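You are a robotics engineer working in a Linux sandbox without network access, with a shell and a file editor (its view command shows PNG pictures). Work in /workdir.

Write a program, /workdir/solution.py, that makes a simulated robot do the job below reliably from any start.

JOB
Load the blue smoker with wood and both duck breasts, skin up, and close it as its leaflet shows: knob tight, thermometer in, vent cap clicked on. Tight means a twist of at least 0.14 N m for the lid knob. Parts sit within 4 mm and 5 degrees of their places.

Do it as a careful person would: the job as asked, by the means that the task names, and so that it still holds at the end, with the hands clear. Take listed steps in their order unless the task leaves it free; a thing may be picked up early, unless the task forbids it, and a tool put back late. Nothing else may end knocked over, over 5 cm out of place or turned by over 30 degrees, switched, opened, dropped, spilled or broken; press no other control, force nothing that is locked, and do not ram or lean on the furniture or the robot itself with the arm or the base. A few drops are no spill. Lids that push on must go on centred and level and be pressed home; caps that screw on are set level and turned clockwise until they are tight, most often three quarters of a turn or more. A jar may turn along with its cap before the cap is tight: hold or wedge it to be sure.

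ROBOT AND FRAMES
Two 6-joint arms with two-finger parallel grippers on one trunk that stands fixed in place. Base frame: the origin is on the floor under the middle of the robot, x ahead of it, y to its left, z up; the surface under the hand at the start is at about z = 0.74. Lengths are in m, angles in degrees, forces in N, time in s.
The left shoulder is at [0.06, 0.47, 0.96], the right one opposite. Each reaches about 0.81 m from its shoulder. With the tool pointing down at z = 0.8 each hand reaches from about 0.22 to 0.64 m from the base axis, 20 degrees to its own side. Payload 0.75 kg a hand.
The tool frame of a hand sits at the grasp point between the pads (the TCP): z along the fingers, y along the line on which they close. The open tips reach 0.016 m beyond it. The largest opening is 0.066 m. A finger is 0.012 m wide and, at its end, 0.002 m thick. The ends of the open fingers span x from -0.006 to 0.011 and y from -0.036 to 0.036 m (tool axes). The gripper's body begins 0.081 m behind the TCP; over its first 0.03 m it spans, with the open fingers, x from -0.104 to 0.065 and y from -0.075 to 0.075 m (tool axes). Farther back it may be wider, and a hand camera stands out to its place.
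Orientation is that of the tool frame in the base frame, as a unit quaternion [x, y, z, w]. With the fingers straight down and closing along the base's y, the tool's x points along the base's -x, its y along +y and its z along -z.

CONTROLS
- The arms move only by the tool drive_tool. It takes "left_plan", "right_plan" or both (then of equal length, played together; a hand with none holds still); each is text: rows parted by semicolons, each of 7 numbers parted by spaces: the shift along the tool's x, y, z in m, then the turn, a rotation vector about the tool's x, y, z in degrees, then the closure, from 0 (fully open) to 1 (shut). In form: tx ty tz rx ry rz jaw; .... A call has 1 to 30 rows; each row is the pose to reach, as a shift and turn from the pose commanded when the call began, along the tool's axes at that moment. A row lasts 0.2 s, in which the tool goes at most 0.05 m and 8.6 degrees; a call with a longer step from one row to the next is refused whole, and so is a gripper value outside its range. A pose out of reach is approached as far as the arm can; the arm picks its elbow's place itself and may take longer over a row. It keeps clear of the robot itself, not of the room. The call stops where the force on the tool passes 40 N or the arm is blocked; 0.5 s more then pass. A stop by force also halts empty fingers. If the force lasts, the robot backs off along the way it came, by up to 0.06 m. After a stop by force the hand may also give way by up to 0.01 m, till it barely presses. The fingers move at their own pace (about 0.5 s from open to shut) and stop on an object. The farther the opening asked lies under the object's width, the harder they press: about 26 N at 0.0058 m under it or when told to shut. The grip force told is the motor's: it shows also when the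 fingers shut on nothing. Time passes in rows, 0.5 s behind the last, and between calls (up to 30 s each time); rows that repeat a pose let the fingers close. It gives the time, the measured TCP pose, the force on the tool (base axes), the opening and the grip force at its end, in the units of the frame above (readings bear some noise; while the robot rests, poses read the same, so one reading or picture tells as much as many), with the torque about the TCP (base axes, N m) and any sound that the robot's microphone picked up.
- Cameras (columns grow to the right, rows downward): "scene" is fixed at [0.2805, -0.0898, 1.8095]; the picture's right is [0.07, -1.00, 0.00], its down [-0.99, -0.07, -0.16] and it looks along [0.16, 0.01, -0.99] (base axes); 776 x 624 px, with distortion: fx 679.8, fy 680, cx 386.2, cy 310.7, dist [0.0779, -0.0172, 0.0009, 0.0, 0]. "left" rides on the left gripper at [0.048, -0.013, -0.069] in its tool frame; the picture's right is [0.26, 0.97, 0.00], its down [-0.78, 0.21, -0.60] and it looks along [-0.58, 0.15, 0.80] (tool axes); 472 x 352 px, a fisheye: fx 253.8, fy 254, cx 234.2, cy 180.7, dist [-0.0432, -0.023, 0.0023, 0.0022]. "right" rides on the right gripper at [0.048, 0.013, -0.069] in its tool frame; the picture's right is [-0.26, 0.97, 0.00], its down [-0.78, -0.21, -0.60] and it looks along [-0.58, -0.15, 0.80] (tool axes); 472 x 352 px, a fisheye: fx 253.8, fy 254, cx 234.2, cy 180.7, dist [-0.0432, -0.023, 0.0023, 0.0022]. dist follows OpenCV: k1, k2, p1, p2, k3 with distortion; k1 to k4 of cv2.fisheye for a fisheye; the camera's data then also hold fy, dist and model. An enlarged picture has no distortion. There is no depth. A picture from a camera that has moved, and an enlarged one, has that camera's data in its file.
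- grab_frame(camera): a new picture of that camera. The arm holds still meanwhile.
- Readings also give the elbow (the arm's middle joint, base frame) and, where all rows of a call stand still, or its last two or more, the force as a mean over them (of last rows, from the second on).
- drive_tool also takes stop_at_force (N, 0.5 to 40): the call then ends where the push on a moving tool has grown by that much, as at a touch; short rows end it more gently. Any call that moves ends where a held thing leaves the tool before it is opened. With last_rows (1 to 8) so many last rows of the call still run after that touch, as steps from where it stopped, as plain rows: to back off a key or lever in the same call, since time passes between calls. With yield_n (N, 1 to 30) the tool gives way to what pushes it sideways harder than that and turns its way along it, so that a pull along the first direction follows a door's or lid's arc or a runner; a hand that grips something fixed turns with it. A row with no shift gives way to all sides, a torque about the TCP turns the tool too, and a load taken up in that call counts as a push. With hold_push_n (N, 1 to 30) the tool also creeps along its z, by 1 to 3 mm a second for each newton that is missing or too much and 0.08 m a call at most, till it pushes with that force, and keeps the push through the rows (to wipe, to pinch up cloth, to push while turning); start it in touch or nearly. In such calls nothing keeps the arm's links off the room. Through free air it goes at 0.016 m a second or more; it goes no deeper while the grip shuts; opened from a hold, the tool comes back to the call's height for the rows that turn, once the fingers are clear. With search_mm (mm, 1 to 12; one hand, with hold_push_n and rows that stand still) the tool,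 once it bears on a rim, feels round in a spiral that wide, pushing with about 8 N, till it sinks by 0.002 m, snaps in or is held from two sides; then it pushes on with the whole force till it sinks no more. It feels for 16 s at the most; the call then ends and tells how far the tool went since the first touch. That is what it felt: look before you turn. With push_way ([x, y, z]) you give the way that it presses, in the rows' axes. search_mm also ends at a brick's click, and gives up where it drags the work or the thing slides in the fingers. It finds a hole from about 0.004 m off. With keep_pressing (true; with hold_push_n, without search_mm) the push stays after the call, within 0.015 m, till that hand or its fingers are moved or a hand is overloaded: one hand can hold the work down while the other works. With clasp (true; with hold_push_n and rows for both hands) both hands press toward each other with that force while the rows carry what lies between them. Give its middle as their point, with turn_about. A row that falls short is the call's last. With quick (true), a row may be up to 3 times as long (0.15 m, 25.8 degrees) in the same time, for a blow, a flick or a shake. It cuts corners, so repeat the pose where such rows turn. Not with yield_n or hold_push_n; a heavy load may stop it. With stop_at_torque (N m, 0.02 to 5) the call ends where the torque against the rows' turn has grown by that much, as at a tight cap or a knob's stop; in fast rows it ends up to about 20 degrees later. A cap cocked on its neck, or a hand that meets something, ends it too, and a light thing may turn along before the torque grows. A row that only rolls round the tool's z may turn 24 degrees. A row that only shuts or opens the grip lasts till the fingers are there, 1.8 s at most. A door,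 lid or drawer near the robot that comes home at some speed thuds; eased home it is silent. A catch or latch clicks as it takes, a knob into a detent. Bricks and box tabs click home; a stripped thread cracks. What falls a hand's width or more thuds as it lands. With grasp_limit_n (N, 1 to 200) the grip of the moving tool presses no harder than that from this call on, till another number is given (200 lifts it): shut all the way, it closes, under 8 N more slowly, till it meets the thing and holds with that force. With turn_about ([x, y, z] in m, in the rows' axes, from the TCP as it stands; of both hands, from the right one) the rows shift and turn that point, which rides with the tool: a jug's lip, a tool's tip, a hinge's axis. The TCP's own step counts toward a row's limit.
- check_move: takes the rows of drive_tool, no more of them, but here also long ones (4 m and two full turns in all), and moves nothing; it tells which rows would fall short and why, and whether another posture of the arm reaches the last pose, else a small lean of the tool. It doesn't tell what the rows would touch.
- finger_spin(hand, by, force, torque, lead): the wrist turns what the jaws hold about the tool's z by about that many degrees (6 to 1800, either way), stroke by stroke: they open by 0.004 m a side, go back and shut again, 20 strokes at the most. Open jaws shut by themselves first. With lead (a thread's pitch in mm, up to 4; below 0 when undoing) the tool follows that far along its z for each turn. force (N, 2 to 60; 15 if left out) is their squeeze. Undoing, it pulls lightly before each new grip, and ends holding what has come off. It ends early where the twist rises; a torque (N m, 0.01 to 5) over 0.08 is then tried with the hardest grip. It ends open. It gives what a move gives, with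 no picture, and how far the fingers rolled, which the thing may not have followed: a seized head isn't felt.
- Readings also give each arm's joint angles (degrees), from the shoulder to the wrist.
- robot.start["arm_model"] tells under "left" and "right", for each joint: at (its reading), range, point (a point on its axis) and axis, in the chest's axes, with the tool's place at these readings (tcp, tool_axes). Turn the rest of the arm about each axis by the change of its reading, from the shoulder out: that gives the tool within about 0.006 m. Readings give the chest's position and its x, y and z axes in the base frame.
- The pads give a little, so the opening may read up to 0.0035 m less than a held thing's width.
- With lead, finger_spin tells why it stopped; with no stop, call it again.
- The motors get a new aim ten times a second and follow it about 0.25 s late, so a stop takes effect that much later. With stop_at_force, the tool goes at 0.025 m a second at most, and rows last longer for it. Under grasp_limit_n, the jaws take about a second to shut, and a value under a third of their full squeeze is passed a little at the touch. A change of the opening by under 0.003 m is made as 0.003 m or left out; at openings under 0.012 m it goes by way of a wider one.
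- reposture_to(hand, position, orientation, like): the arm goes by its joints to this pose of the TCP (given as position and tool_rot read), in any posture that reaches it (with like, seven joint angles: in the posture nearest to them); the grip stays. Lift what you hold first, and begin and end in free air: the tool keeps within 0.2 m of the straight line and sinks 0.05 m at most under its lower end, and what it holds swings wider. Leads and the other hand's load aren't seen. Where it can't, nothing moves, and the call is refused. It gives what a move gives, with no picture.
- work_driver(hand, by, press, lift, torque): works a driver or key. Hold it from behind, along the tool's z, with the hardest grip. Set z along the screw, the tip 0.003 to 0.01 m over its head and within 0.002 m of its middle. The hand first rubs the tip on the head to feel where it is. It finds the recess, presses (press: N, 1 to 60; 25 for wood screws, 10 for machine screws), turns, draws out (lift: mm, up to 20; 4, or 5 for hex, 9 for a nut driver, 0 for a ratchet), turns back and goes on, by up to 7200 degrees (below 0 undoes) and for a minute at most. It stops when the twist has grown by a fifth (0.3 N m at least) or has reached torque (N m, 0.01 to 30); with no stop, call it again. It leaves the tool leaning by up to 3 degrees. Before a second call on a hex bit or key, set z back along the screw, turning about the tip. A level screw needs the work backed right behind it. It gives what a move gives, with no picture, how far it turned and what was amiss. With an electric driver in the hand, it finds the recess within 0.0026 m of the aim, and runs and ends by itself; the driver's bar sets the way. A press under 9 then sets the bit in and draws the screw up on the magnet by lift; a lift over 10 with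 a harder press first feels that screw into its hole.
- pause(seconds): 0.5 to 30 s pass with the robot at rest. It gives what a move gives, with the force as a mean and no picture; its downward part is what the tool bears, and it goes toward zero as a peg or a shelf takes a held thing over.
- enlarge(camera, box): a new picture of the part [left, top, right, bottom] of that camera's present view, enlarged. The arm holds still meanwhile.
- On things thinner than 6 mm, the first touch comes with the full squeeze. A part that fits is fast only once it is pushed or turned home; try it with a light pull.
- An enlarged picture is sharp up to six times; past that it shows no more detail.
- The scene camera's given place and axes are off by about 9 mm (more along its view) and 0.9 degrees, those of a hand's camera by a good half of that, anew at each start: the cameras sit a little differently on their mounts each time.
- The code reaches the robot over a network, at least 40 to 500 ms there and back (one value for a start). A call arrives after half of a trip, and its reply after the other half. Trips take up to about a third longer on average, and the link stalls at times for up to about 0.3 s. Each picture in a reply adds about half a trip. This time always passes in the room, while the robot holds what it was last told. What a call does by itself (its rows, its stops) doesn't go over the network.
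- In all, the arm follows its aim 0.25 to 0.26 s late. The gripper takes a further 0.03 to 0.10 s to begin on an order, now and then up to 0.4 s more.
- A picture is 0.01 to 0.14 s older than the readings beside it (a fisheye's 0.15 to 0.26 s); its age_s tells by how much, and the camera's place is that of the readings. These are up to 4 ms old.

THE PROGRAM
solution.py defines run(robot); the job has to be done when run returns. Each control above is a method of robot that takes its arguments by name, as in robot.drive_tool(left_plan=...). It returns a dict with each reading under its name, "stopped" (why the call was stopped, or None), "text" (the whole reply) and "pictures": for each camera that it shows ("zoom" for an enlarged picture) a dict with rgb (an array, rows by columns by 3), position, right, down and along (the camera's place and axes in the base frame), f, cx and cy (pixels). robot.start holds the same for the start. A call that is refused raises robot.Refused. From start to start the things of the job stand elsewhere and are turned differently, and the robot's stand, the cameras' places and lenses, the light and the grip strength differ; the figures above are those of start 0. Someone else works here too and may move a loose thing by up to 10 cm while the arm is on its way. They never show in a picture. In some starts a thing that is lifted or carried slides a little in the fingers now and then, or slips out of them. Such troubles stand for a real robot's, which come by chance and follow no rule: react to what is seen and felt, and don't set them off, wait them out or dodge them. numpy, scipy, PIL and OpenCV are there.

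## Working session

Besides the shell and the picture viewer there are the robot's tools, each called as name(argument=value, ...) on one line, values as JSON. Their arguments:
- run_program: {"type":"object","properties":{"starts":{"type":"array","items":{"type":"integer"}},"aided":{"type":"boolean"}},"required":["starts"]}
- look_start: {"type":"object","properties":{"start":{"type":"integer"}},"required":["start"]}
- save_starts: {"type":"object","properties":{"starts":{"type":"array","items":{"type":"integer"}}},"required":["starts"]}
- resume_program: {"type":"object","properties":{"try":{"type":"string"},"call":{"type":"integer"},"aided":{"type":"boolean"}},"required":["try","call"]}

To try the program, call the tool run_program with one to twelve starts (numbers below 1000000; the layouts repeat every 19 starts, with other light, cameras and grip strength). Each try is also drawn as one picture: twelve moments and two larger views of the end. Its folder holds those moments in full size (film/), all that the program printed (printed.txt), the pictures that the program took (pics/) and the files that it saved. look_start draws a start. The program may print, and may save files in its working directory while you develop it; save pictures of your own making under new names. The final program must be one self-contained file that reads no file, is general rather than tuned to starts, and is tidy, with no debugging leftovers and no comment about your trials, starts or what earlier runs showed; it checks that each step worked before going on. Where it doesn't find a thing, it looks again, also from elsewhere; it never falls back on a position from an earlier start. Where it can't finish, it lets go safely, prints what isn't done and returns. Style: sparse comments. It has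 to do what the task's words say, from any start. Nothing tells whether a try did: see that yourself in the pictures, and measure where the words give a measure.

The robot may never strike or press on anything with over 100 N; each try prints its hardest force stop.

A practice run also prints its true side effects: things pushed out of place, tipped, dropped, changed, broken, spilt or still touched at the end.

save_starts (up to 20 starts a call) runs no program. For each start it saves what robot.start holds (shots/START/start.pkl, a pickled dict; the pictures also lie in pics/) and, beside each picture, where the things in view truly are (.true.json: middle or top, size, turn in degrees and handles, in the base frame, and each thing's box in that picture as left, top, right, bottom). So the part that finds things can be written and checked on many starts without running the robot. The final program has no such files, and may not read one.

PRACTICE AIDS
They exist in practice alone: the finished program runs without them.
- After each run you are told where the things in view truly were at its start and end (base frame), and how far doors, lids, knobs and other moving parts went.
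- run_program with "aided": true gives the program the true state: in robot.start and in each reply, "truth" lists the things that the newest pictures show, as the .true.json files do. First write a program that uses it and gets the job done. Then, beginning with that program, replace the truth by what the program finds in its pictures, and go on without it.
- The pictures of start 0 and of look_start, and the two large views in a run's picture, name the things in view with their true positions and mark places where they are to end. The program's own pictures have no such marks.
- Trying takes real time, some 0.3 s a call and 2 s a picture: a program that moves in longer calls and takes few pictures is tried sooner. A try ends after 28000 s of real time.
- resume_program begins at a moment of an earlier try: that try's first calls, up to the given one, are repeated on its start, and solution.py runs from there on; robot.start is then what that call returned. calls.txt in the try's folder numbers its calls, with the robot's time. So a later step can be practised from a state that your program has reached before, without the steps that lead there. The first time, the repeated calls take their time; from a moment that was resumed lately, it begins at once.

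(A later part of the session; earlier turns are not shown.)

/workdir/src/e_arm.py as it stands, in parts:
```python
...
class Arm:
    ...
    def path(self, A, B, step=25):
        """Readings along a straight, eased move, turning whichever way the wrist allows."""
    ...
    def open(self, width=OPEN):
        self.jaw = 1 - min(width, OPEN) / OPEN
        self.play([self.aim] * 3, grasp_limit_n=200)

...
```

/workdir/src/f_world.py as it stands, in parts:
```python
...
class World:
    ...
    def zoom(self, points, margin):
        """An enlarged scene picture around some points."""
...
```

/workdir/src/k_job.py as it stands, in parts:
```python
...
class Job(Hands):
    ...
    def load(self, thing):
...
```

```bash
cd /workdir; cat src/i_hands.py src/k_job.py; cat dev/main_a.py dev/devpre.py dev/build.sh
```

```text
# ---------------------------------------------------------------- handling

MASSES = {"pan": 1.2, "guard": 0.2}


class Hands(Survey):
    """Taking, carrying, sliding and setting down."""

    def confirm(self, arm, thing):
        self.belief.blur(thing.name, [0.4, 0.4, 0, 0, 0, 0.4])
        if not self.look(arm, thing)[thing]:
            thing.found = thing.done
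            raise Trouble(f"the {thing.sort} is not where it was")

    def grasp(self, arm, thing, hold, force=200):
        def aim(height=0.0):
            return raised(thing.place() @ hold.T, height)

        trace("GRASP", thing.name, arm.name, hold.note, thing.place()[:3, 3])  # DEV
        planned = thing.place()
        arm.jump(at_height(aim(), max(915, aim(90)[2, 3])))
        arm.open(hold.opening)
        self.look(arm)
        for height in (55, 22):
            arm.go(aim(height))
            self.confirm(arm, thing)
            if norm(between(planned, thing.place())) > 20:
                raise Trouble(f"the {thing.sort} stands otherwise than planned")
        arm.go(aim(7), 8)
        arm.settle(aim(7), 1.0)
        arm.creep(aim())
        arm.settle(aim())
        self.look(arm, thing); audit(self, thing, None); trace("  grasp miss", between(aim(), arm.place()))  # DEV
        arm.shut(force)
        if not hold.width - 4 < arm.width < hold.width + (7 if thing.sort == "pan" else 3):
            raise Trouble(f"the fingers closed to {arm.width:.0f} mm on the {thing.sort}")
        relative = inv(arm.place()) @ thing.place()
        relative[1, 3] -= apply(relative, hold.point)[1]
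        thing.attach(arm, relative, [1.2, 0.6, 1.2, 1.5, 2, 1.5])
        arm.held = thing

    def let_go(self, arm, width, parent, z, shift=2.0, spin=2.0):
        thing = arm.held
        thing.rest(parent, z, shift, spin)
        arm.held = None
        arm.relax()
        arm.open(width)

    def check_load(self, arm, hold, *things):
        """Looks at how the held thing sits, and at some other things."""
        thing = arm.held
        if arm.width < hold.width - 4 or arm.width < 1.2:
            raise Trouble(f"the {thing.sort} slipped out")
        self.belief.blur(thing.name, [0.25, 0.1, 0.25, 0.3, 0.5, 0.2])
        if not self.look(arm, *things)[thing]:
            raise Trouble(f"the {thing.sort} is not seen in the hand")
        if things and thing.kind.size.max() > 100:
            audit(self, thing, things[0])  # DEV
            self.look_from_above(thing)

    def carry(self, arm, goal):
        """Takes the held thing to a tool pose, as low as what stands on the way allows."""
        thing, start = arm.held, arm.place()
        layout, hand = self.layout(thing), hand_body(round(arm.width))
        for z in max(start[2, 3], goal[2, 3]) + np.arange(0, 150, 12):
            path = arm.path(at_height(start, z), at_height(goal, z))
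            tools = [arm.place(q) for q in path or []]
            if path and all(clearance(thing.kind, T @ self.belief[thing.name], layout, 14) >= 14
                            and clearance(hand, T, layout, 14) >= 14 for T in tools):
                if z > start[2, 3] + 2:
                    arm.go(at_height(start, z), 15)
                arm.go(at_height(goal, z), 20)
                if z > goal[2, 3] + 2:
                    arm.go(goal, 12)
                return
        raise Trouble(f"there is no way for the {thing.sort}")

    def hover(self, arm, hold, parent, relative, height):
        """Brings the held thing over its place; returns what gives the tool pose at a height above that."""
        thing = arm.held

        def aim(above=0.0):
            goal = parent.place() @ relative if parent else relative
            return raised(goal @ inv(self.belief[thing.name]), above)

        arm.go(raised(arm.place(), 22), 8)
        self.check_load(arm, hold)
        self.carry(arm, aim(height))
        for _ in range(3):
            self.check_load(arm, hold, *[parent] * bool(parent))
            audit(self, thing, parent)  # DEV
            miss = between(arm.place(), aim(height))
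            if norm(miss[:2]) < 2.5 and norm(miss[3:]) < 1.5:
                break
            arm.go(aim(height), 8)
        return aim

    def line_up(self, arm, hold, aim, parent, height):
        """Brings the held thing closely over its place."""
        foot = self.belief[arm.held.name][:3, 3]
        arm.go(aim(height), 10)
        for _ in range(3):
            arm.settle(aim(height), point=foot)
            self.check_load(arm, hold, parent)
            audit(self, arm.held, parent)  # DEV
            if norm(between(arm.place() @ pose(foot), aim(height) @ pose(foot))[[0, 1, 5]]) < 0.9:
                break

    def lower(self, arm, aim, height, stir=0.0):
        """Sets the held thing down from a height above its place, feeling for it; tells how high it came to rest."""
        foot = self.belief[arm.held.name][:3, 3]
        if stir:
            arm.creep(aim(height - 3), foot, learn=False)
            height -= 11
            miss = arm.creep(aim(height), foot, stir, learn=False)
            trace("  stirred to", round(height, 1), "miss", miss)  # DEV
            if miss[2] < -4:
                return height - miss[2]
        for height in np.linspace(height, -2.5, int(height / 6) + 3)[1:]:
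            miss = arm.creep(aim(height), foot, learn=False)
            trace("  lowered to", round(height, 1), "miss", miss)  # DEV
            if miss[2] < -3:
                break
        return height - miss[2]

    def withdraw(self, arm, thing):
        arm.go(raised(arm.place(), 50), 12)
        self.confirm(arm, thing)
        audit(self, thing, thing.parent)  # DEV

    def set_aside(self, thing, plan):
        _, arm, hold, goal = plan
        self.grasp(arm, thing, hold)
        aim = self.hover(arm, hold, None, goal, 22)
        arm.go(aim(7), 10)
        self.lower(arm, aim, 7)
        self.let_go(arm, hold.release, None, TABLE)
        self.withdraw(arm, thing)

    def drag(self, thing, choices, goal):
        plan = plan_drag(self.arms, thing, choices, goal, self.layout(thing))
        if not plan:
            raise Trouble(f"no hand can slide the {thing.sort}")
        arm, hold, end = plan
        self.grasp(arm, thing, hold)
        aim = end @ inv(self.belief[thing.name])
        arm.load = unit(arm.place()[:3, 3] - aim[:3, 3]) * 10 * MASSES[thing.sort]
        try:
            way = between(arm.place(), aim)
            if norm(way[:2]) > 40:
                arm.go(nudge(aim, -way * 25 / norm(way[:2])), 10)
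            arm.go(aim, 6)
        except Stopped:
            pass
        self.let_go(arm, hold.opening, None, TABLE, 5, 4)
        self.withdraw(arm, thing)


# ---------------------------------------------------------------- the job

# Each part's bearer, its place there and whether it may be turned half round or any way.
PLACES = {"block 1": ("pan", 0, 56, 3.3), "block 2": ("pan", 0, 0, 3.3), "block 3": ("pan", 0, -56, 3.3),
          "guard": ("pan", 0, 0, 3.3), "grid": ("pan", 0, 0, 46.5),
          "duck 1": ("pan", 0, 46.6, 49.5), "duck 2": ("pan", 0, -46.6, 49.5), "lid": ("pan", 0, 0, 55),
          "knob": ("lid", 0, 0, 40), "cap": ("lid", 0, COLLAR, 40), "thermometer": ("lid", 0, GROMMET, 8)}
TURNS = {"block": (0, 180), "guard": (0, 180), "grid": (0, 180), "duck": (0,), "lid": (0,), "thermometer": (0,),
         "knob": range(0, 360, 45), "cap": range(0, 360, 45)}


class Job(Hands):
    def places(self, thing):
        bearer, x, y, z = PLACES[thing.name]
        return self.things[bearer], [flat(x, y, yaw, z) for yaw in TURNS[thing.sort]]

    def choose_bench(self):
        """Picks a place for the pan that both hands reach from above, and the lane that leads there."""
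        pan = self.things["pan"].place()
        board, grid = (apply(thing.place(), thing.kind.wire)[:, 1] for thing in map(self.things.get, ("board", "grid")))
        x, start = pan[:2, 3]
        y = min(np.clip(grid.max() + 86, 0, 25), board.min() - 84)
        if y - 45 < start < y + 7 and start > -130:
            y = start
        self.bench = flat(305, y, -90)
        self.lane = (Body([box((x - 112, x + 112), (min(y - 80, start), max(y + 76, start)), (TABLE, TABLE + 62)),
                           box((182, x + 1), (y - 80, y + 76), (TABLE, TABLE + 62))]), np.eye(4))

    def delivery(self, thing, spot, layout):
        """What it will cost to bring a thing, or what it bears, from a spot into the smoker."""
        cost, smoker = 0, [(PLATFORM, np.eye(4)), (KINDS["pan"], self.bench)]
        for part in self.things.values():
            if part.name in PLACES and part.rides(thing):
                bearer, goals = self.places(part)
                base = raised(self.bench, 55 * (bearer.sort == "lid"))
                plan = plan_move(self.arms, part.sort, spot @ inv(thing.place()) @ part.place(),
                                 [base @ goal for goal in goals[:3]], layout + smoker, smoker)
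                cost += plan[0] if plan else np.inf
        return cost

    def spots(self, thing, layout, rather_not=()):
        """Free spots on the table near the robot with what they cost, the best first."""
        here, found = thing.place(), []
        yaws = {"guard": (0, -90, 90, 180), "stand": (-90,), "grid": (-90, 90)}.get(thing.sort, (yaw_of(here),))
        for x, y, yaw in itertools.product(range(215, 440, 15), range(-500, 460, 15), yaws):
            spot = flat(x, y, yaw)
            outline = apply(spot, thing.kind.wire)
            cost = norm((spot - here)[:2, 3]) / 100 + abs(wrap(yaw - yaw_of(here))) / 90
            if outline[:, 0].min() > 200 and self.is_bare(outline):
                gap = min(body.gap_to(apply(inv(T), outline), 40) for body, T in layout)
                if gap > 12:
                    cost += sum(3 * (body.gap_to(apply(inv(T), outline), 40) < 22) for body, T in rather_not)
                    found.append((cost + ((40 - gap) / 14) ** 2, spot))
        return [(cost, spot) for cost, spot in sorted(found, key=lambda item: item[0])]

    def plan_aside(self, thing, keep_free, movable=(), reserve=False):
        """The best plan to set a thing aside so that it can be fetched later, or None."""
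        layout, best, limit = self.layout(thing, *movable), None, 40
        loose = [(other.kind, other.place()) for other in movable
                 if clearance(other.kind, other.place(), keep_free) > 12]
        for cost, spot in self.spots(thing, layout + keep_free, loose):
            if cost >= limit:
                break
            if clearance(thing.kind, spot, layout + keep_free) < 12:
                continue
            plan = plan_move(self.arms, thing.sort, None if reserve else thing.place(), [spot], layout, layout,
                             limit - cost)
            if plan:
                cost += plan[0] + self.delivery(thing, spot, layout)
                if cost < limit:
                    best, limit = plan, cost - 1.5
        return best

    def clear_lane(self):
        """Takes the next thing out of the pan's way; tells whether there was one."""
        guard, grid = self.things["guard"], self.things["grid"]
        small = [thing for thing in self.known() if thing.sort in ("stand", "block", "knob") and not thing.parent]
        in_lane = [thing for thing in small + [grid, guard] if not thing.parent
                   and clearance(thing.kind, thing.place(), [self.lane]) < (3 if thing is grid else 10)]
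        keep_free = [self.lane]
        if guard in in_lane:
            plan = self.plan_aside(guard, keep_free, small, True)
            if plan:
                keep_free.append((guard.kind, plan[3]))
        for thing in small + in_lane:
            if thing in in_lane or clearance(thing.kind, thing.place(), keep_free) < 10:
                plan = self.plan_aside(thing, keep_free[:1] if thing is guard else keep_free)
                if thing is guard and thing.place()[0, 3] > 500 and (not plan or plan[0] > 9):
                    self.drag(thing, BAR_ENDS, nudge(thing.place(), np.r_[-130, np.zeros(5)]))
                elif plan:
                    self.set_aside(thing, plan)
                else:
                    raise Trouble(f"there is no room for the {thing.sort}")
                return True
        return False

    def fetch_pan(self):
        """Does the next step of sliding the pan, which is too heavy to lift, to where the hands can load it."""
        pan = self.things["pan"]
        self.choose_bench()
        (x, y), goal = pan.place()[:2, 3], self.bench
        if x < goal[0, 3] + 20 and abs(y - goal[1, 3]) < 25:
            return False
        if not self.clear_lane():
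            if abs(y - goal[1, 3]) > (7 if x > 450 else 20):
                board = self.things["board"]
                nearest = apply(board.place(), board.kind.wire)[:, 0].max() + 118
                self.drag(pan, LONG_WALLS, flat(np.clip(nearest, x - 0.15 * abs(y - goal[1, 3]), x), goal[1, 3], -90))
            else:
                self.drag(pan, SHORT_WALLS, goal)
        return True

    def plan_part(self, thing):
        bearer, goals = self.places(thing)
        layout = self.layout(thing)
        plan = plan_move(self.arms, thing.sort, thing.place(), [bearer.place() @ goal for goal in goals], layout, layout)
        if not plan:
            raise Trouble(f"no hand can bring the {thing.sort}")
        return plan[1], plan[2], bearer, inv(bearer.place()) @ plan[3]

    def load(self, thing):
        arm, hold, bearer, goal = self.plan_part(thing)
        self.grasp(arm, thing, hold, 5 if thing.sort == "duck" else 200)
        aim = self.hover(arm, hold, bearer, goal, (78 if bearer.sort == "pan" else 66) - goal[2, 3])
        gap = {"grid": 19.5, "lid": 11, "knob": 16, "cap": 16, "thermometer": 44}.get(thing.sort, 7)
        for stir in (2, 3.5, 4.5):
            self.line_up(arm, hold, aim, bearer, gap)
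            if bearer.sort == "lid":
                return arm, hold, aim
            rest = self.lower(arm, aim, gap, stir * (thing.sort in ("grid", "lid")))
            self.check_load(arm, hold, bearer); audit(self, thing, bearer); trace("REST", rest)  # DEV
            if rest < 3:
                break
        self.let_go(arm, hold.release, bearer, goal[2, 3])
        thing.done = True
        self.withdraw(arm, thing)

def run(robot):
    robot=Spy(robot)
    if RESUME: j=_JOB[0]=load_state(Job,robot,*RESUME)
    else:
        j=_JOB[0]=Job(robot)
        for n,T in ON_STAND.items(): j.things[n].attach(j.things['stand'],T,[1,1,.3,.5,.5,2])
    bad=0
    while bad<3:
        try:
            j.survey()
            if not any(t.done for t in j.known()) and j.fetch_pan(): continue
            n=[n for n in PLACES if not j.things[n].done][0]; save_state(j,'before '+n)
            if j.load(j.things[n]): save_state(j,'end'); break
        except Trouble as e:
            print('!!!',str(e)[:150]); trace('!!!',e); bad+=1
            if any(a.held for a in j.arms): break
            for a in j.arms:
                if a.jaw==1: a.open(a.width+10)
import pickle, time, os
np.set_printoptions(precision=1, suppress=True, linewidth=200)
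DBG = []; _N = [0]; _TRUTH = []; _T0 = time.time()
NAMES={'smoker pan':'pan','cherry wood block':'block','drip guard':'guard','wire smoker grid':'grid','cured duck breast':'duck','smoker lid':'lid','lid thermometer':'thermometer','lid knob':'knob','vent cap':'cap','thermometer stand':'stand','narrow meat board':'board'}
_CALLS = [0]; _JOB = [None]
def trace(*a):
    with open('trace.txt', 'a') as f: print(_CALLS[0], *a, file=f)
def brief(r):
    t = r['text'].split('\n'); i = [k for k, l in enumerate(t) if l.startswith('chest axes')]
    return ' | '.join(l for l in (t[i[0] + 1:] if i else t) if not l.startswith(('truth', 'stops so far')))[:400]
def mark(shot):
    _N[0] += 1; shot.n = _N[0]; return _N[0]
def keep(shot):
    if shot is None: return
    pickle.dump(dict(lens=shot.lens, T=shot.T, free=np.packbits(shot.free), dbg=[(u, w) for s, u, w in DBG if s is shot], truth=list(_TRUTH), state={t.name: (t.sort, t.place(), t.parent and t.parent.name) for t in _JOB[0].things.values()}, arms=[(a.q, a.width, a.place()) for a in _JOB[0].arms]), open('shot%03d.pkl' % shot.n, 'wb')); DBG.clear()
def tpose(t): return flat(t['centre'][0]*1000, t['centre'][1]*1000, t['yaw'], t['foot_top_z'][0]*1000)
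def true_of(thing):
    c = [t for t in _TRUTH if NAMES.get(t['name']) == thing.sort]
    return min(c, key=lambda t: norm(np.array(t['centre'][:2]) * 1000 - thing.place()[:2, 3])) if c else None
def audit(world, thing, other):
    mid = lambda t: apply(t.place(), [0, 0, t.kind.size[2] / 2])
    a = true_of(thing); b = true_of(other) if isinstance(other, Thing) else None
    if not a: return
    e = mid(thing) - np.array(a['centre']) * 1000; dy = yaw_of(thing.place()) - a['yaw']; rel = ''
    if b:
        e = e - (mid(other) - np.array(b['centre']) * 1000); dy -= yaw_of(other.place()) - b['yaw']
        rel = 'true rel %s yaw %.1f' % (rz(-b['yaw']) @ (np.array(a['centre']) - b['centre']) * 1000 + [0, 0, (other.kind.size[2] - thing.kind.size[2]) / 2], wrap(a['yaw'] - b['yaw']))
    trace('  AUDIT', thing.name, 'vs', other.name if b else 'world', 'err', e, 'yaw %.1f' % wrap(dy, 180), 'tilt est %.1f true' % tilt_of(thing.place()), a['tilt'], rel)
class Spy:
    def __init__(s, robot): s.robot = robot; s.start = robot.start; s.Refused = robot.Refused; _TRUTH[:] = robot.start.get('truth', [])
    def __getattr__(s, name):
        def call(**k):
            r = getattr(s.robot, name)(**k); _CALLS[0] += 1
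            if 'truth' in r and r.get('pictures'): _TRUTH[:] = r['truth']
            return r
        return call
def seed_truth(job, truth, noise=0):
    count = {}
    for t in truth:
        sort = NAMES.get(t['name'])
        if not sort: continue
        count[sort] = count.get(sort, 0) + 1
        name = f'{sort} {count[sort]}' if sort in ('block', 'duck') else sort
        th = job.things[name]; th.attach(None, tpose(t), [1.5, 1.5, .3, .1, .1, 1.5])
    if not job.things['board'].found:
        a, b = (job.things[f'duck {k}'].place() for k in (1, 2)); m = (a + b)[:3, 3] / 2; d = (a - b)[:2, 3] * np.sign(b[1, 3] - a[1, 3])
        th = job.things['board']; th.attach(None, flat(m[0], m[1], np.degrees(np.arctan2(d[1], d[0]))), [1.5, 1.5, .3, .1, .1, 1.5])
    for n in ('cap', 'thermometer'):
        th = job.things[n]; th.rest(job.things['stand'], th.place()[2, 3] - TABLE, .7, 1)
def save_state(job, tag):
    d = dict(calls=_CALLS[0], belief=job.belief.__dict__, things=[(t.name, {k: v for k, v in t.__dict__.items() if k not in ('belief', 'kind', 'parent')}, t.parent and t.parent.name) for t in job.things.values()],
             arms=[{k: (v and v.name if k == 'held' else v) for k, v in a.__dict__.items() if k not in ('robot', 'belief', 'reply')} for a in job.arms],
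             job={k: v for k, v in job.__dict__.items() if isinstance(v, (np.ndarray, float, int, str))}, lens=job.overview.lens)
    pickle.dump(d, open('state%03d.pkl' % _CALLS[0], 'wb')); trace('STATE', tag)
def load_state(cls, robot, run, call):
    import glob
    d = pickle.load(open(glob.glob('/workdir/runs/%s*/state%03d.pkl' % (run, call))[0], 'rb'))
    robot.start = dict(robot.start, pictures={'scene': d['lens']}); job = cls(robot); job.belief.__dict__.update(d['belief']); job.__dict__.update(d['job']); _CALLS[0] = d['calls']
    for n, v, _ in d['things']: job.things[n].__dict__.update(v)
    every = job.things | {a.name: a for a in job.arms}
    for n, _, p in d['things']: job.things[n].parent = every.get(p)
    for a, v in zip(job.arms, d['arms']): a.__dict__.update(v); a.held = every.get(a.held); a.reply = robot.start
    return job
#!/bin/bash
# build.sh [dev main [RUN CALL]]  -> solution.py ; without argument the final file
cd /workdir
if [ -n "$1" ]; then cat src/[a-y]_*.py dev/devpre.py dev/$1 > solution.py; if [ -n "$2" ]; then echo "RESUME=('$2',$3)" >> solution.py; else echo "RESUME=None" >> solution.py; fi; else cat src/[a-z]_*.py | grep -v '# DEV$' > solution.py; fi
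python3 -c "import ast;ast.parse(open('/workdir/solution.py').read())" && wc -l solution.py
```

```bash
cd /workdir; tail -60 runs/021_start3/trace.txt | cut -c1-260; tail -5 runs/021_start3/calls.txt | cut -c1-200; ls runs/021_start3 | grep -v shot; ls runs/021_start3/film; cat dev/sv.py dev/lib.py
```

```text
536 play right 5 dev [ 0.1 -0.2  0.2 -0.2 -0.2  0.1] F [2.6 1.2 6.9] w 51.8 {} 
536   miss [ 0.4  0.1  1.4  0.1 -0.2  0.3] q [ 0.  -0.3  0.1 -0.1  0.  -0.2] way [1 0 0 0 1 1]
537 look right #75 at [ 299.  -327.3  792.3] q [ 29.2  11.4 135.5   3.3  35.3  33.5]
537   fit right ok 0.99 104 [-0. -0.  0. -0.  0.  0.] sd [0.1 0.1 0.2 0.1 0.1 0.1]
537   fit stand ok 0.8 50 [-0.   0.3 -0.4  0.1 -0.  -0. ] sd [0.8 0.9 1.  0.4 0.4 0.3]
537   fit cap ok 1.0 21 [ 0.4  0.7  0.1 -0.2  0.1 -0. ] sd [0.9 1.4 1.3 1.  1.  2.1]
537   fit knob ok 0.93 57 [ 0.6 -0.1 -1.3  0.   0.1  0.1] sd [0.8 0.7 1.3 0.6 0.6 3.9]
538 play right 6 dev [ 0.1  0.   0.  -0.2  0.4  0.1] F [-1.9  0.7  5.1] w 51.8 {} 
538   miss [-1.1 -0.7 -0.8 -0.3  0.5 -0.2] q [-0.   0.2 -0.1  0.   0.5  0.1] way [1 0 0 0 1 1]
539 play right 3 dev [-0.   1.6  0.  -0.2  0.5 -0.2] F [ 4.7  3.6 -9.1] w 51.8 {} 
539   miss [-0.6 -1.1 -0.4 -0.1  0.3  0.1] q [-0.1  0.1  0.   0.   0.2 -0.2] way [1 1 0 0 1 1]
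540 play right 3 dev [-0.3  1.5  0.1  0.3  0.  -0.4] F [ 7.8  3.6 -8. ] w 51.8 {} 
540   miss [ 1.6  1.2  0.5  0.5 -0.4 -0.4] q [-0.1 -0.1  0.   0.4 -0.5 -0.1] way [0 1 0 0 1 0]
541 play right 3 dev [-0.   1.3  0.2 -0.2 -0.4  0. ] F [ 7.   1.7 -8.7] w 51.8 {} 
541   miss [-0.5  0.6  0.4 -0.  -0.2 -0. ] q [ 0.2 -0.1  0.1 -0.2 -0.1  0.5] way [0 1 0 1 0 0]
542 play right 5 dev [ 0.1 -0.1  0.2 -0.2  0.4  0.2] F [-1.7 -2.   6.7] w 51.8 {} 
542   miss [-0.3 -1.3  0.5 -0.3  0.1  0. ] q [-0.  -0.1  0.  -0.5  0.3  0.4] way [1 0 0 0 1 1]
543 play right 2 dev [ 0.1 -0.1  0.2 -0.2  0.   0.1] F [2.2 1.2 4.6] w 51.8 {} 
543   miss [ 1.4  0.8  0.2  0.2 -0.4  0.1] q [-0.  -0.  -0.   0.  -0.4 -0.1] way [1 0 0 0 1 1]
544 play right 3 dev [-0.1  0.1  0.1  0.3 -0.2 -0.7] F [-4.  -1.   4.4] w 51.8 {} 
544   miss [-1.  -0.4 -0.9  0.   0.4  0.1] q [-0.1  0.2 -0.   0.5  0.2 -0.7] way [1 0 0 1 0 0]
545 play right 3 dev [-0.1  1.5  0.2 -0.1  0.3  0.2] F [ 2.4  0.2 -9.2] w 51.8 {} 
545   miss [-0.4 -1.4  0.3 -0.3  0.1 -0.5] q [-0.  -0.1  0.  -0.5  0.3  0.9] way [0 1 0 1 1 0]
546 look right #76 at [ 298.3 -328.8  769.3] q [ 29.   16.  135.7   3.3  31.   34.1]
546   fit right ok 0.99 104 [-0.  0.  0.  0.  0.  0.] sd [0.1 0.1 0.2 0.1 0.1 0.1]
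546   fit knob ok 0.92 57 [ 0.3  0.2 -1.2 -0.1  0.  -0.1] sd [0.9 0.7 1.2 0.6 0.6 3.5]
546   AUDIT knob vs world err [ 4.6 -0.6 -0.1] yaw 2.9 tilt est 0.0 true 0 
546   grasp miss [-0.4 -1.5  0.9 -0.3  0.2 -0.4]
547 play right 5 dev [-0.1  1.4  0.2 -0.1  0.3  0.2] F [ 4.5  1.4 -1.7] w 34.6 {'grasp_limit_n': 200} 
548 play right 8 dev [-0.1  1.9  0.5  0.1 -0.3 -0.3] F [ -1.9  -1.3 -10.3] w 34.6 {} 
548   miss [-1.5 -0.1 -2.3 -0.1  0.4  0.3] q [ 0.   0.4  0.1  0.3 -0.1 -0.5] way [0 1 1 1 0 0]
549 look right #77 at [ 297.4 -328.8  789.9] q [ 29.   12.  135.5   3.6  35.5  33.6]
549   fit knob ok 0.98 39 [ 0.5 -0.2 -0.3  0.2  0.5 -0.1] sd [1.3 0.7 1.5 1.6 2.1 1.6]
549   fit stand ok 0.76 49 [ 0.   0.1 -0.4  0.1 -0.  -0. ] sd [0.9 0.9 1.  0.4 0.4 0.3]
549   fit cap ok 1.0 22 [ 0.2  0.7  0.1 -0.2  0.1 -0. ] sd [0.9 1.4 1.2 1.  1.  2.1]
550 play right 14 dev [ 0.   1.6  0.6 -0.2 -0.3  0.1] F [ 0.5 -0.6 -9.2] w 34.6 {} 
550   miss [ 0.5  0.3  1.   0.  -0.2  0.2] q [ 0.1 -0.1 -0.1 -0.1  0.1 -0.1] way [0 1 1 1 0 0]
551 play right 26 dev [-0.3  0.3  0.9  0.1 -0.2 -0.3] F [-10.3 -16.6  -2. ] w 34.6 {} 
551   miss [-0.1 -1.2 -3.  -0.2  0.5  0.1] q [-0.2  0.2  0.1  0.3  0.  -0.4] way [0 0 1 1 0 0]
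552 play right 5 dev [-0.3  0.2  0.3  0.3  0.1 -0.5] F [2.6 2.3 4.8] w 34.6 {} 
552   miss [-0.8 -0.3 -0.6  0.1  0.2  0.2] q [-0.  -0.1  0.3  0.2 -0.2 -0.3] way [0 0 0 1 1 0]
553 look right #78 at [326.2 -31.5 891.8] q [ 57.   36.   68.7   3.5  78.  105.3]
553   fit knob ok 0.89 36 [ 0.2 -0.4 -0.8  0.4  0.  -0. ] sd [0.7 0.8 1.2 1.5 1.5 1.6]
553   fit board ok 0.74 36 [-0.1 -1.6 -1.2 -0.2  0.1 -0.1] sd [1.7 1.4 1.6 0.3 0.3 0.3]
553   fit lid ok 0.74 81 [-1.5 -0.7  1.2  0.2  0.2  0.1] sd [1.1 0.9 1.1 0.3 0.3 0.4]
553   AUDIT knob vs lid err [ 1.7 -1.7 -1.7] yaw 2.1 tilt est 0.5 true 0 true rel [-3.  -1.1 66. ] yaw -137.0
554 play right 4 dev [-0.2  0.2  0.3 -0.  -0.3 -0. ] F [1.9 2.5 5.2] w 34.6 {} 
554   miss [ 0.6  0.7 -0.2  0.1 -0.4 -0.3] q [ 0.1 -0.   0.1 -0.3 -0.4  0.5] way [0 0 0 1 1 0]
555 play right 3 dev [ 0.1  0.4  0.4 -0.1 -0.2  0.3] F [-0.7  0.8  2.3] w 34.6 {} 
555   miss [-0.6 -0.4 -2.2 -0.2  0.2 -0.2] q [0.  0.2 0.  0.1 0.1 0.2] way [1 0 0 0 0 1]
556 play right 3 dev [ 0.   2.7  0.4 -0.1 -0.   0.2] F [ 4.7  7.7 -5.2] w 34.6 {} 
556   miss [ 0.2 -0.8  2.7  0.  -0.1  0.1] q [-0.1 -0.3  0.  -0.   0.2 -0.1] way [1 1 0 1 1 1]
557 play right 3 dev [ 0.1  0.2  0.4 -0.   0.1  0.2] F [-0.9  0.1  3.9] w 34.6 {} 
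557   miss [-0.7  0.1  0.1 -0.   0.1 -0. ] q [ 0.  -0.  -0.   0.1  0.1  0. ] way [1 0 0 0 1 1]
558 look right #79 at [325.7 -31.3 882.8] q [ 57.   36.4  69.7   3.5  77.  105.4]
558   fit knob ok 0.89 36 [ 0.1 -0.3 -0.5  0.   0.  -0.1] sd [0.7 0.8 1.1 1.4 1.5 1.6]
558   fit board ok 0.76 34 [-0.  -0.1 -0.1 -0.   0.  -0. ] sd [0.9 0.7 1.  0.2 0.2 0.2]
558   fit lid ok 0.76 84 [-0.6  0.   0.   0.1  0.1  0.1] sd [0.6 0.5 0.6 0.3 0.3 0.2]
558   AUDIT knob vs lid err [ 1.8 -1.  -2. ] yaw 1.9 tilt est 0.3 true 0 true rel [-1. -2. 58.] yaw -137.0
558 STATE end
554 803.0 s drive_tool
555 804.3 s drive_tool
556 805.5 s drive_tool
557 806.8 s drive_tool
558 806.9 s grab_frame
calls.txt
film
film.png
moves.pkl
pics
printed.txt
solution.py
state332.pkl
state391.pkl
state437.pkl
state476.pkl
state530.pkl
state558.pkl
trace.txt
00_0s.png
01_38s.png
02_74s.png
03_111s.png
04_164s.png
05_230s.png
06_285s.png
07_398s.png
08_526s.png
09_642s.png
10_733s.png
11_807s.png
# sv.py RUN k n1 n2 ... : overlay of the fits of shots
from lib import *
def load(run,n):
    d=pickle.load(open(glob.glob(f'/workdir/runs/{run}*/shot{n:03d}.pkl')[0],'rb')); s=Shot(d['lens']); s.T=d['T']; s.d=d; s.free0=s.free.copy(); s.free=np.unpackbits(d["free"])[:s.free.size].reshape(s.free.shape); return s
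if __name__=='__main__':
    ims=[]
    for a in sys.argv[3:]:
        n,*b=a.split(':'); s=load(sys.argv[1],int(n)); k=float(sys.argv[2])
        im=show(s,[(s,u,w) for u,w in s.d['dbg']],k)
        if b: l,t,r,bt=[int(int(v)*k) for v in b[0].split(',')]; im=im[t:bt,l:r]
        ims.append(label(im,n))
    pack(ims)
import glob,pickle,sys,json
DBG=[]
for _f in sorted(glob.glob('/workdir/src/[a-y]_*.py')): exec(compile(open(_f).read(),_f,'exec'))
np.set_printoptions(precision=2,suppress=True,linewidth=170)
NAMES={'smoker pan':'pan','cherry wood block':'block','drip guard':'guard','wire smoker grid':'grid','cured duck breast':'duck','smoker lid':'lid','lid thermometer':'thermometer','lid knob':'knob','vent cap':'cap','thermometer stand':'stand','narrow meat board':'board'}
def tpose(t): return flat(t['centre'][0]*1000,t['centre'][1]*1000,t['yaw'],t['foot_top_z'][0]*1000)
def readT(r,h): return pose(np.array(r[h+'_position'])*1000,Rotation.from_quat(r[h+'_tool_rot']).as_matrix())
def readq(r,h):
    side=1 if h=='left' else -1
    q=np.array(r[h+'_joint angles'])[[0,1,3,4,5,6]]*[-side,1,1,-side,1,-side]
    J=jacobian(side,q)/.04; e=between(fk(side,q),readT(r,h))/.04
    return q+np.linalg.solve(J.T@J+np.eye(6)/.035**2,J.T@e)
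def show(shot,dbg=(),k=1,gamma=.65,mask=False,crop=0):
    im=(255*(shot.lens['rgb'][:,:,::-1]/255)**gamma).astype('u1')
    if mask: im[shot.free==0]=im[shot.free==0]//2+np.array([60,0,60],'u1')
    im=cv2.resize(im,None,fx=k,fy=k,interpolation=cv2.INTER_CUBIC if k>1 else cv2.INTER_AREA); U=[]
    for s,u,w in dbg:
        if s is not shot: continue
        U.append(u)
        for x,a in zip(u,w): cv2.circle(im,(int((x[0]+.5)*k*8-4),int((x[1]+.5)*k*8-4)),8,(0,255,0) if a>.3 else (0,0,255),-1,cv2.LINE_AA,3)
    if crop and U:
        U=np.vstack(U)*k; lo=np.maximum(0,U.min(0)-crop).astype(int); hi=(U.max(0)+crop).astype(int); im=im[lo[1]:hi[1],lo[0]:hi[0]]
    return im
def pack(ims,W=1500,out='/workdir/dev/v.png'):
    rows=[];cur=[]
    for i in ims:
        if cur and sum(x.shape[1]+4 for x in cur)+i.shape[1]>W: rows.append(cur);cur=[]
        cur.append(i)
    rows.append(cur); o=[]
    for r in rows:
        H=max(x.shape[0] for x in r); o.append(np.hstack([np.pad(x,((0,H+4-x.shape[0]),(0,4),(0,0))) for x in r]))
    W=max(m.shape[1] for m in o); cv2.imwrite(out,np.vstack([np.pad(m,((0,0),(0,W-m.shape[1]),(0,0))) for m in o]))
def label(im,t):
    im=np.ascontiguousarray(im); cv2.putText(im,t,(3,13),0,.45,(0,0,0),3); cv2.putText(im,t,(3,13),0,.45,(0,255,255),1); return im
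exec(open('/workdir/dev/devpre.py').read())
VERB=[0]
def trace(*a):
    if VERB[0]: print(*a)
def keep(shot): pass
World.focus=None
class R: pass
def start_world(st,cls=None):
    r=R(); r.start=pickle.load(open(f'/workdir/shots/{st}/start.pkl','rb')); return (cls or World)(r)
```

```bash
cd /workdir; ls start0 start0/pics; python3 - <<'E'
import json
d=json.load(open('shots/0/pics/000_scene.true.json')) if __import__('os').path.exists('shots/0/pics/000_scene.true.json') else None
print(json.dumps(d)[:5000])
E
ls shots/0 shots/0/pics
```

```text
start0:
pics

start0/pics:
000_left.json
000_left.png
000_right.json
000_right.png
000_scene.json
000_scene.png
{"time_s": 0.0, "things": [{"name": "smoker pan", "centre": [0.594, -0.033, 0.771], "size": [0.136, 0.206, 0.062], "yaw": -82.0, "tilt": 0, "foot_top_z": [0.74, 0.802], "box": [309, 157, 404, 296]}, {"name": "cherry wood block", "centre": [0.305, -0.028, 0.748], "size": [0.032, 0.028, 0.017], "yaw": -79.0, "tilt": 0, "foot_top_z": [0.74, 0.757], "box": [329, 401, 350, 419]}, {"name": "cherry wood block", "centre": [0.445, -0.31, 0.748], "size": [0.032, 0.028, 0.017], "yaw": 103.0, "tilt": 0, "foot_top_z": [0.74, 0.757], "box": [512, 323, 535, 343]}, {"name": "cherry wood block", "centre": [0.44, -0.25, 0.748], "size": [0.032, 0.028, 0.017], "yaw": 71.0, "tilt": 0, "foot_top_z": [0.74, 0.757], "box": [474, 322, 499, 346]}, {"name": "drip guard", "centre": [0.597, -0.188, 0.758], "size": [0.112, 0.188, 0.037], "yaw": -90.0, "tilt": 0, "foot_top_z": [0.74, 0.777], "box": [414, 174, 491, 293]}, {"name": "wire smoker grid", "centre": [0.6, -0.352, 0.755], "size": [0.127, 0.197, 0.03], "yaw": -81.0, "tilt": 0, "foot_top_z": [0.74, 0.77], "box": [507, 182, 599, 304]}, {"name": "cured duck breast", "centre": [0.428, 0.173, 0.761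], "size": [0.112, 0.05, 0.026], "yaw": -94.0, "tilt": 0, "foot_top_z": [0.748, 0.774], "box": [193, 305, 255, 340]}, {"name": "cured duck breast", "centre": [0.424, 0.029, 0.761], "size": [0.112, 0.05, 0.026], "yaw": -90.0, "tilt": 0, "foot_top_z": [0.748, 0.774], "box": [274, 315, 345, 347]}, {"name": "smoker lid", "centre": [0.596, 0.158, 0.766], "size": [0.136, 0.206, 0.052], "yaw": -86.0, "tilt": 0, "foot_top_z": [0.74, 0.792], "box": [191, 154, 283, 284]}, {"name": "lid thermometer", "centre": [0.384, -0.121, 0.772], "size": [0.036, 0.036, 0.053], "yaw": -70.0, "tilt": 0, "foot_top_z": [0.746, 0.799], "box": [392, 349, 416, 368]}, {"name": "lid knob", "centre": [0.378, -0.308, 0.754], "size": [0.036, 0.036, 0.028], "yaw": 99.0, "tilt": 0, "foot_top_z": [0.74, 0.768], "box": [512, 363, 535, 387]}, {"name": "vent cap", "centre": [0.397, -0.159, 0.788], "size": [0.024, 0.024, 0.017], "yaw": 110.0, "tilt": 0, "foot_top_z": [0.78, 0.797], "box": [420, 346, 428, 361]}, {"name": "thermometer stand", "centre": [0.39, -0.138, 0.76], "size": [0.08, 0.044, 0.04], "yaw": -70.0, "tilt": 0, "foot_top_z": [0.74, 0.78], "box": [385, 340, 428, 370]}, {"name": "narrow meat board", "centre": [0.426, 0.101, 0.744], "size": [0.28, 0.066, 0.008], "yaw": -92.0, "tilt": 0, "foot_top_z": [0.74, 0.748], "box": [194, 301, 354, 357]}, {"name": "smoked duck chunk", "centre": [0.449, -0.474, 0.762], "size": [0.032, 0.024, 0.026], "yaw": 99.0, "tilt": 90, "foot_top_z": [0.75, 0.774], "box": [620, 327, 645, 347]}]}
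shots/0:
pics
start.pkl

shots/0/pics:
000_left.json
000_left.png
000_left.true.json
000_right.json
000_right.png
000_right.true.json
000_scene.json
000_scene.png
000_scene.true.json
```

View /workdir/runs/021_start3/film.png

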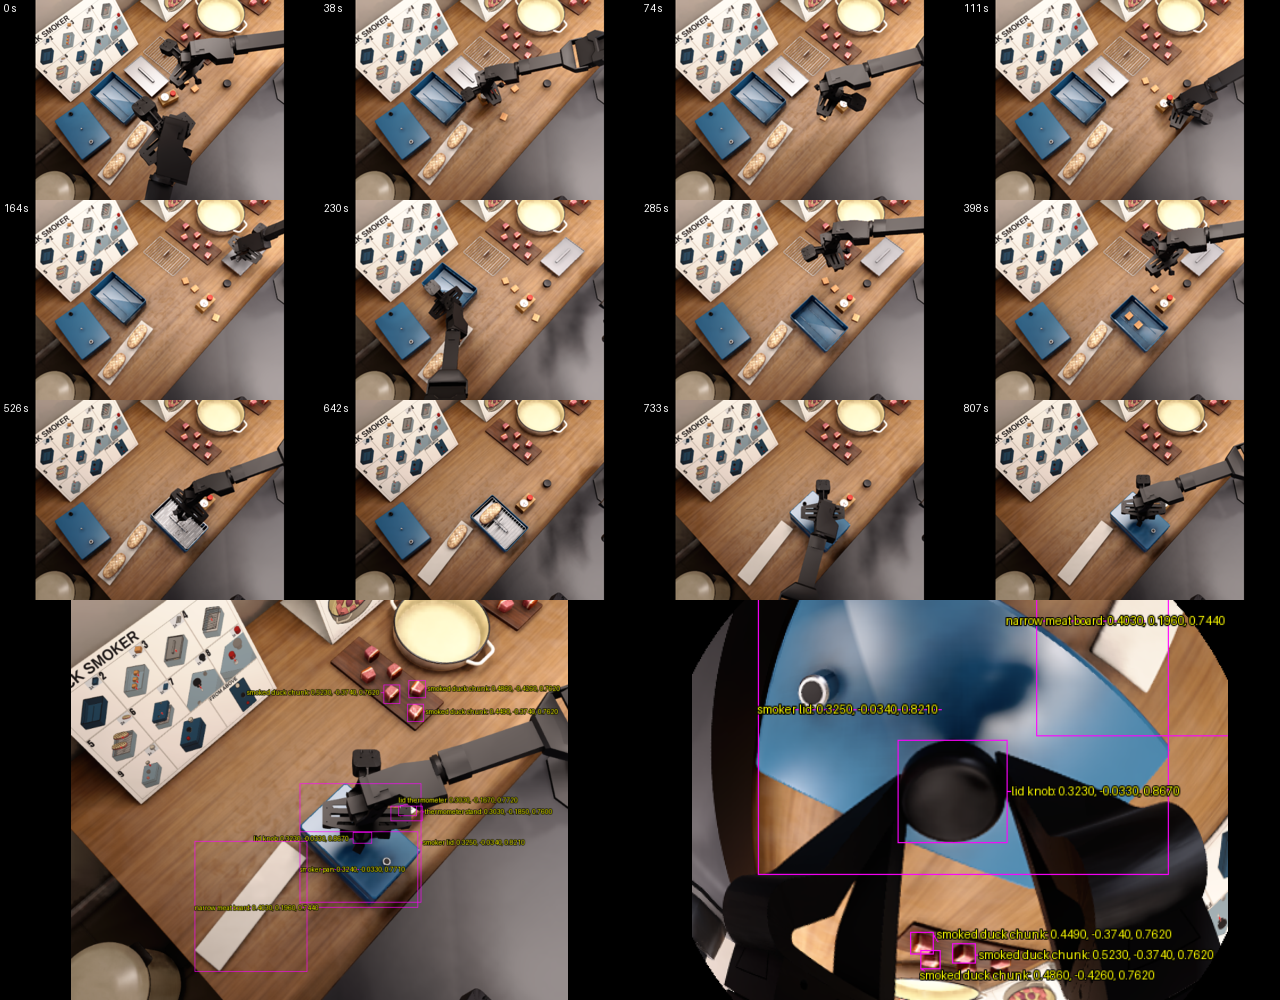

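```bash
cd /workdir; cat dev/leaf.py | head -60; ls runs; ls pics | head
```

```text
from base import *
from scipy.optimize import least_squares
from scipy.ndimage import map_coordinates, gaussian_filter
def P3(p,X):
    M=np.r_[p,1].reshape(3,4); h=np.c_[X,np.ones(len(X))]@M.T; return h[:,:2]/h[:,2:]
def seg(a,b,n=24,m=.12): return np.array(a)+np.outer(np.linspace(m,1-m,n),np.array(b)-np.array(a)), np.tile(np.array(b,float)-a,(n,1))
def ridge(g,u,t,w):
    n=np.c_[-t[:,1],t[:,0]]; n/=np.linalg.norm(n,axis=1)[:,None]; s=np.arange(-w,w+.01,.2)
    v=map_coordinates(g,[u[:,1,None]+n[:,1,None]*s,u[:,0,None]+n[:,0,None]*s],order=3)
    return u+n*s[v.argmin(1)][:,None],n
def fit(g,p,segs,f,it=4,w=3,reg=None):
    for _ in range(it):
        X,D=[np.vstack(a) for a in zip(*[seg(*s) for s in segs(p)])]
        u=f(p,X); q,n=ridge(g,u,f(p,X+D*.01)-u,w)
        def res(p):
            X=np.vstack([seg(*s)[0] for s in segs(p)]); r=((f(p,X)-q)*n).sum(1)
            return r if reg is None else np.r_[r,reg(p)]
        p=least_squares(res,p,loss='cauchy',f_scale=.4,x_scale='jac').x
    return p,np.median(abs(res(p)))
a,b,h=68,103,62
def cam(g,uv):
    X=np.array([[-a,b,h],[a,b,h],[a,-b,h],[-a,-b,h],[a,b,0],[a,-b,0],[-a,-b,0]],float)
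    A=np.linalg.lstsq(np.c_[X,np.ones(7)],np.array(uv,float),rcond=None)[0].T
    p=np.r_[A.ravel(),0,0,0]
    p=least_squares(lambda p:(P3(p,X)-uv).ravel(),p,x_scale='jac').x
    return p,X
out=[]
im=cv2.imread('../runs/007_start3/pics/004_zoom.png'); g=gaussian_filter(im.mean(2),.7)
p,X=cam(g,[(311,213),(479,181),(446,411),(278,443),(519,236),(485,459),(322,495)])
E=[(0,1),(3,0),(4,5),(5,6),(1,2),(2,3)]
p,e=fit(g,p,lambda p:[(X[i],X[j]) for i,j in E],P3,reg=lambda q:(P3(q,X)-P3(p,X)).ravel()*.3); print(e)
vis=im.copy()
def draw(v,u): 
    for x in u: cv2.circle(v,(int(x[0]*3+1),int(x[1]*3+1)),1,(0,255,0),-1)
vis=cv2.resize(im,None,fx=3,fy=3,interpolation=cv2.INTER_CUBIC)
for i,j in E: draw(vis,P3(p,seg(X[i],X[j])[0]))
for c,tip in (((392.5,257),(426,300)),((385,319),(418,361)),((376,381),(410,423))):
    s=least_squares(lambda v:(P3(p,np.array([[0,v[0],v[1]]]))[0]-c),[0,60]).x
    def segs(v):
        y,z,sx,sy=v; C=np.array([[-sx/2,y+sy/2,z],[sx/2,y+sy/2,z],[sx/2,y-sy/2,z],[-sx/2,y-sy/2,z]])
        d=np.array([0,0,-17]); return [(C[0],C[1]),(C[1],C[2]),(C[2],C[3]),(C[3],C[0]),(C[1]+d,C[2]+d),(C[3]+d,C[2]+d),(C[1],C[1]+d),(C[3],C[3]+d)]
    v,e=fit(g,np.r_[s,32,28],segs,lambda v,X:P3(p,X)); print('block y,z,sx,sy',v,e,'tip',least_squares(lambda v:(P3(p,np.array([[0,v[0],v[1]]]))[0]-tip),[0,60]).x)
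    for s in segs(v): draw(vis,P3(p,seg(*s,n=8)[0]))
out.append(vis[500:1520,800:1600])
im=cv2.imread('../runs/007_start3/pics/005_zoom.png'); g=gaussian_filter(im.mean(2),.7)
p,X=cam(g,[(320,229),(483,196),(455,406),(290,449),(523,243),(491,448),(334,494)])
E=[(4,5),(5,6),(1,2),(2,3)]
X0=P3(p,X)
p,e=fit(g,p,lambda p:[(X[i],X[j]) for i,j in E]+[(X[3],X[3]*.75+X[0]*.25),(X[1],X[1]*.75+X[0]*.25)],P3,reg=lambda q:(P3(q,X)-X0).ravel()*.3); print(e)
vis=cv2.resize(im,None,fx=3,fy=3,interpolation=cv2.INTER_CUBIC)
for i,j in E+[(0,1),(0,3)]: draw(vis,P3(p,seg(X[i],X[j])[0]))
hsv=cv2.cvtColor(im,cv2.COLOR_BGR2HSV)
for tip in ((399.5,281.5),(386.5,376.5)): print('tip',least_squares(lambda v:(P3(p,np.array([[0,v[0],v[1]]]))[0]-tip),[0,60]).x)
for c in ((373.5,252.5),(360,348)):
    s=least_squares(lambda v:(P3(p,np.array([[0,v[0],v[1]]]))[0]-c),[0,60]).x; print('duck centre',s)
    t=np.linspace(0,6.28,60)
    for dz in (-9,9): draw(vis,P3(p,np.c_[56*np.cos(t),s[0]+25*np.sin(t),0*t+s[1]+dz]))
out.append(vis[500:1520,830:1630])
cv2.imwrite('v.png',np.hstack(out))
002_start0
003_start2
004_start4
005_start15
006_start15
006_start3
007_start3
008_start2
008_start4
008_start6
008_start9
009_start3
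009_start8
010_start6
011_start6
012_start16
013_start0
014_start3
017_start3
018_start8
019_start3
020_start3
021_start3
```

```bash
cd /workdir; ls runs/007_start3/pics | head -20; python3 - <<'E'
import cv2,glob,numpy as np
fs=sorted(glob.glob('runs/007_start3/pics/*zoom.png'))
print([(f[-12:],cv2.imread(f).shape) for f in fs])
ims=[cv2.resize(cv2.imread(f),(500,400)) for f in fs[:9]]
while len(ims)%3: ims.append(ims[0]*0)
cv2.imwrite('dev/v.png',np.vstack([np.hstack(ims[i:i+3]) for i in range(0,len(ims),3)]))
E
```

```text
000_left.json
000_left.png
000_right.json
000_right.png
000_scene.json
000_scene.png
003_scene.json
003_scene.png
004_zoom.json
004_zoom.png
005_zoom.json
005_zoom.png
006_zoom.json
006_zoom.png
007_zoom.json
007_zoom.png
008_zoom.json
008_zoom.png
011_left.json
011_left.png
[('004_zoom.png', (628, 776, 3)), ('005_zoom.png', (628, 776, 3)), ('006_zoom.png', (628, 776, 3)), ('007_zoom.png', (628, 776, 3)), ('008_zoom.png', (628, 776, 3)), ('130_zoom.png', (472, 472, 3))]
```

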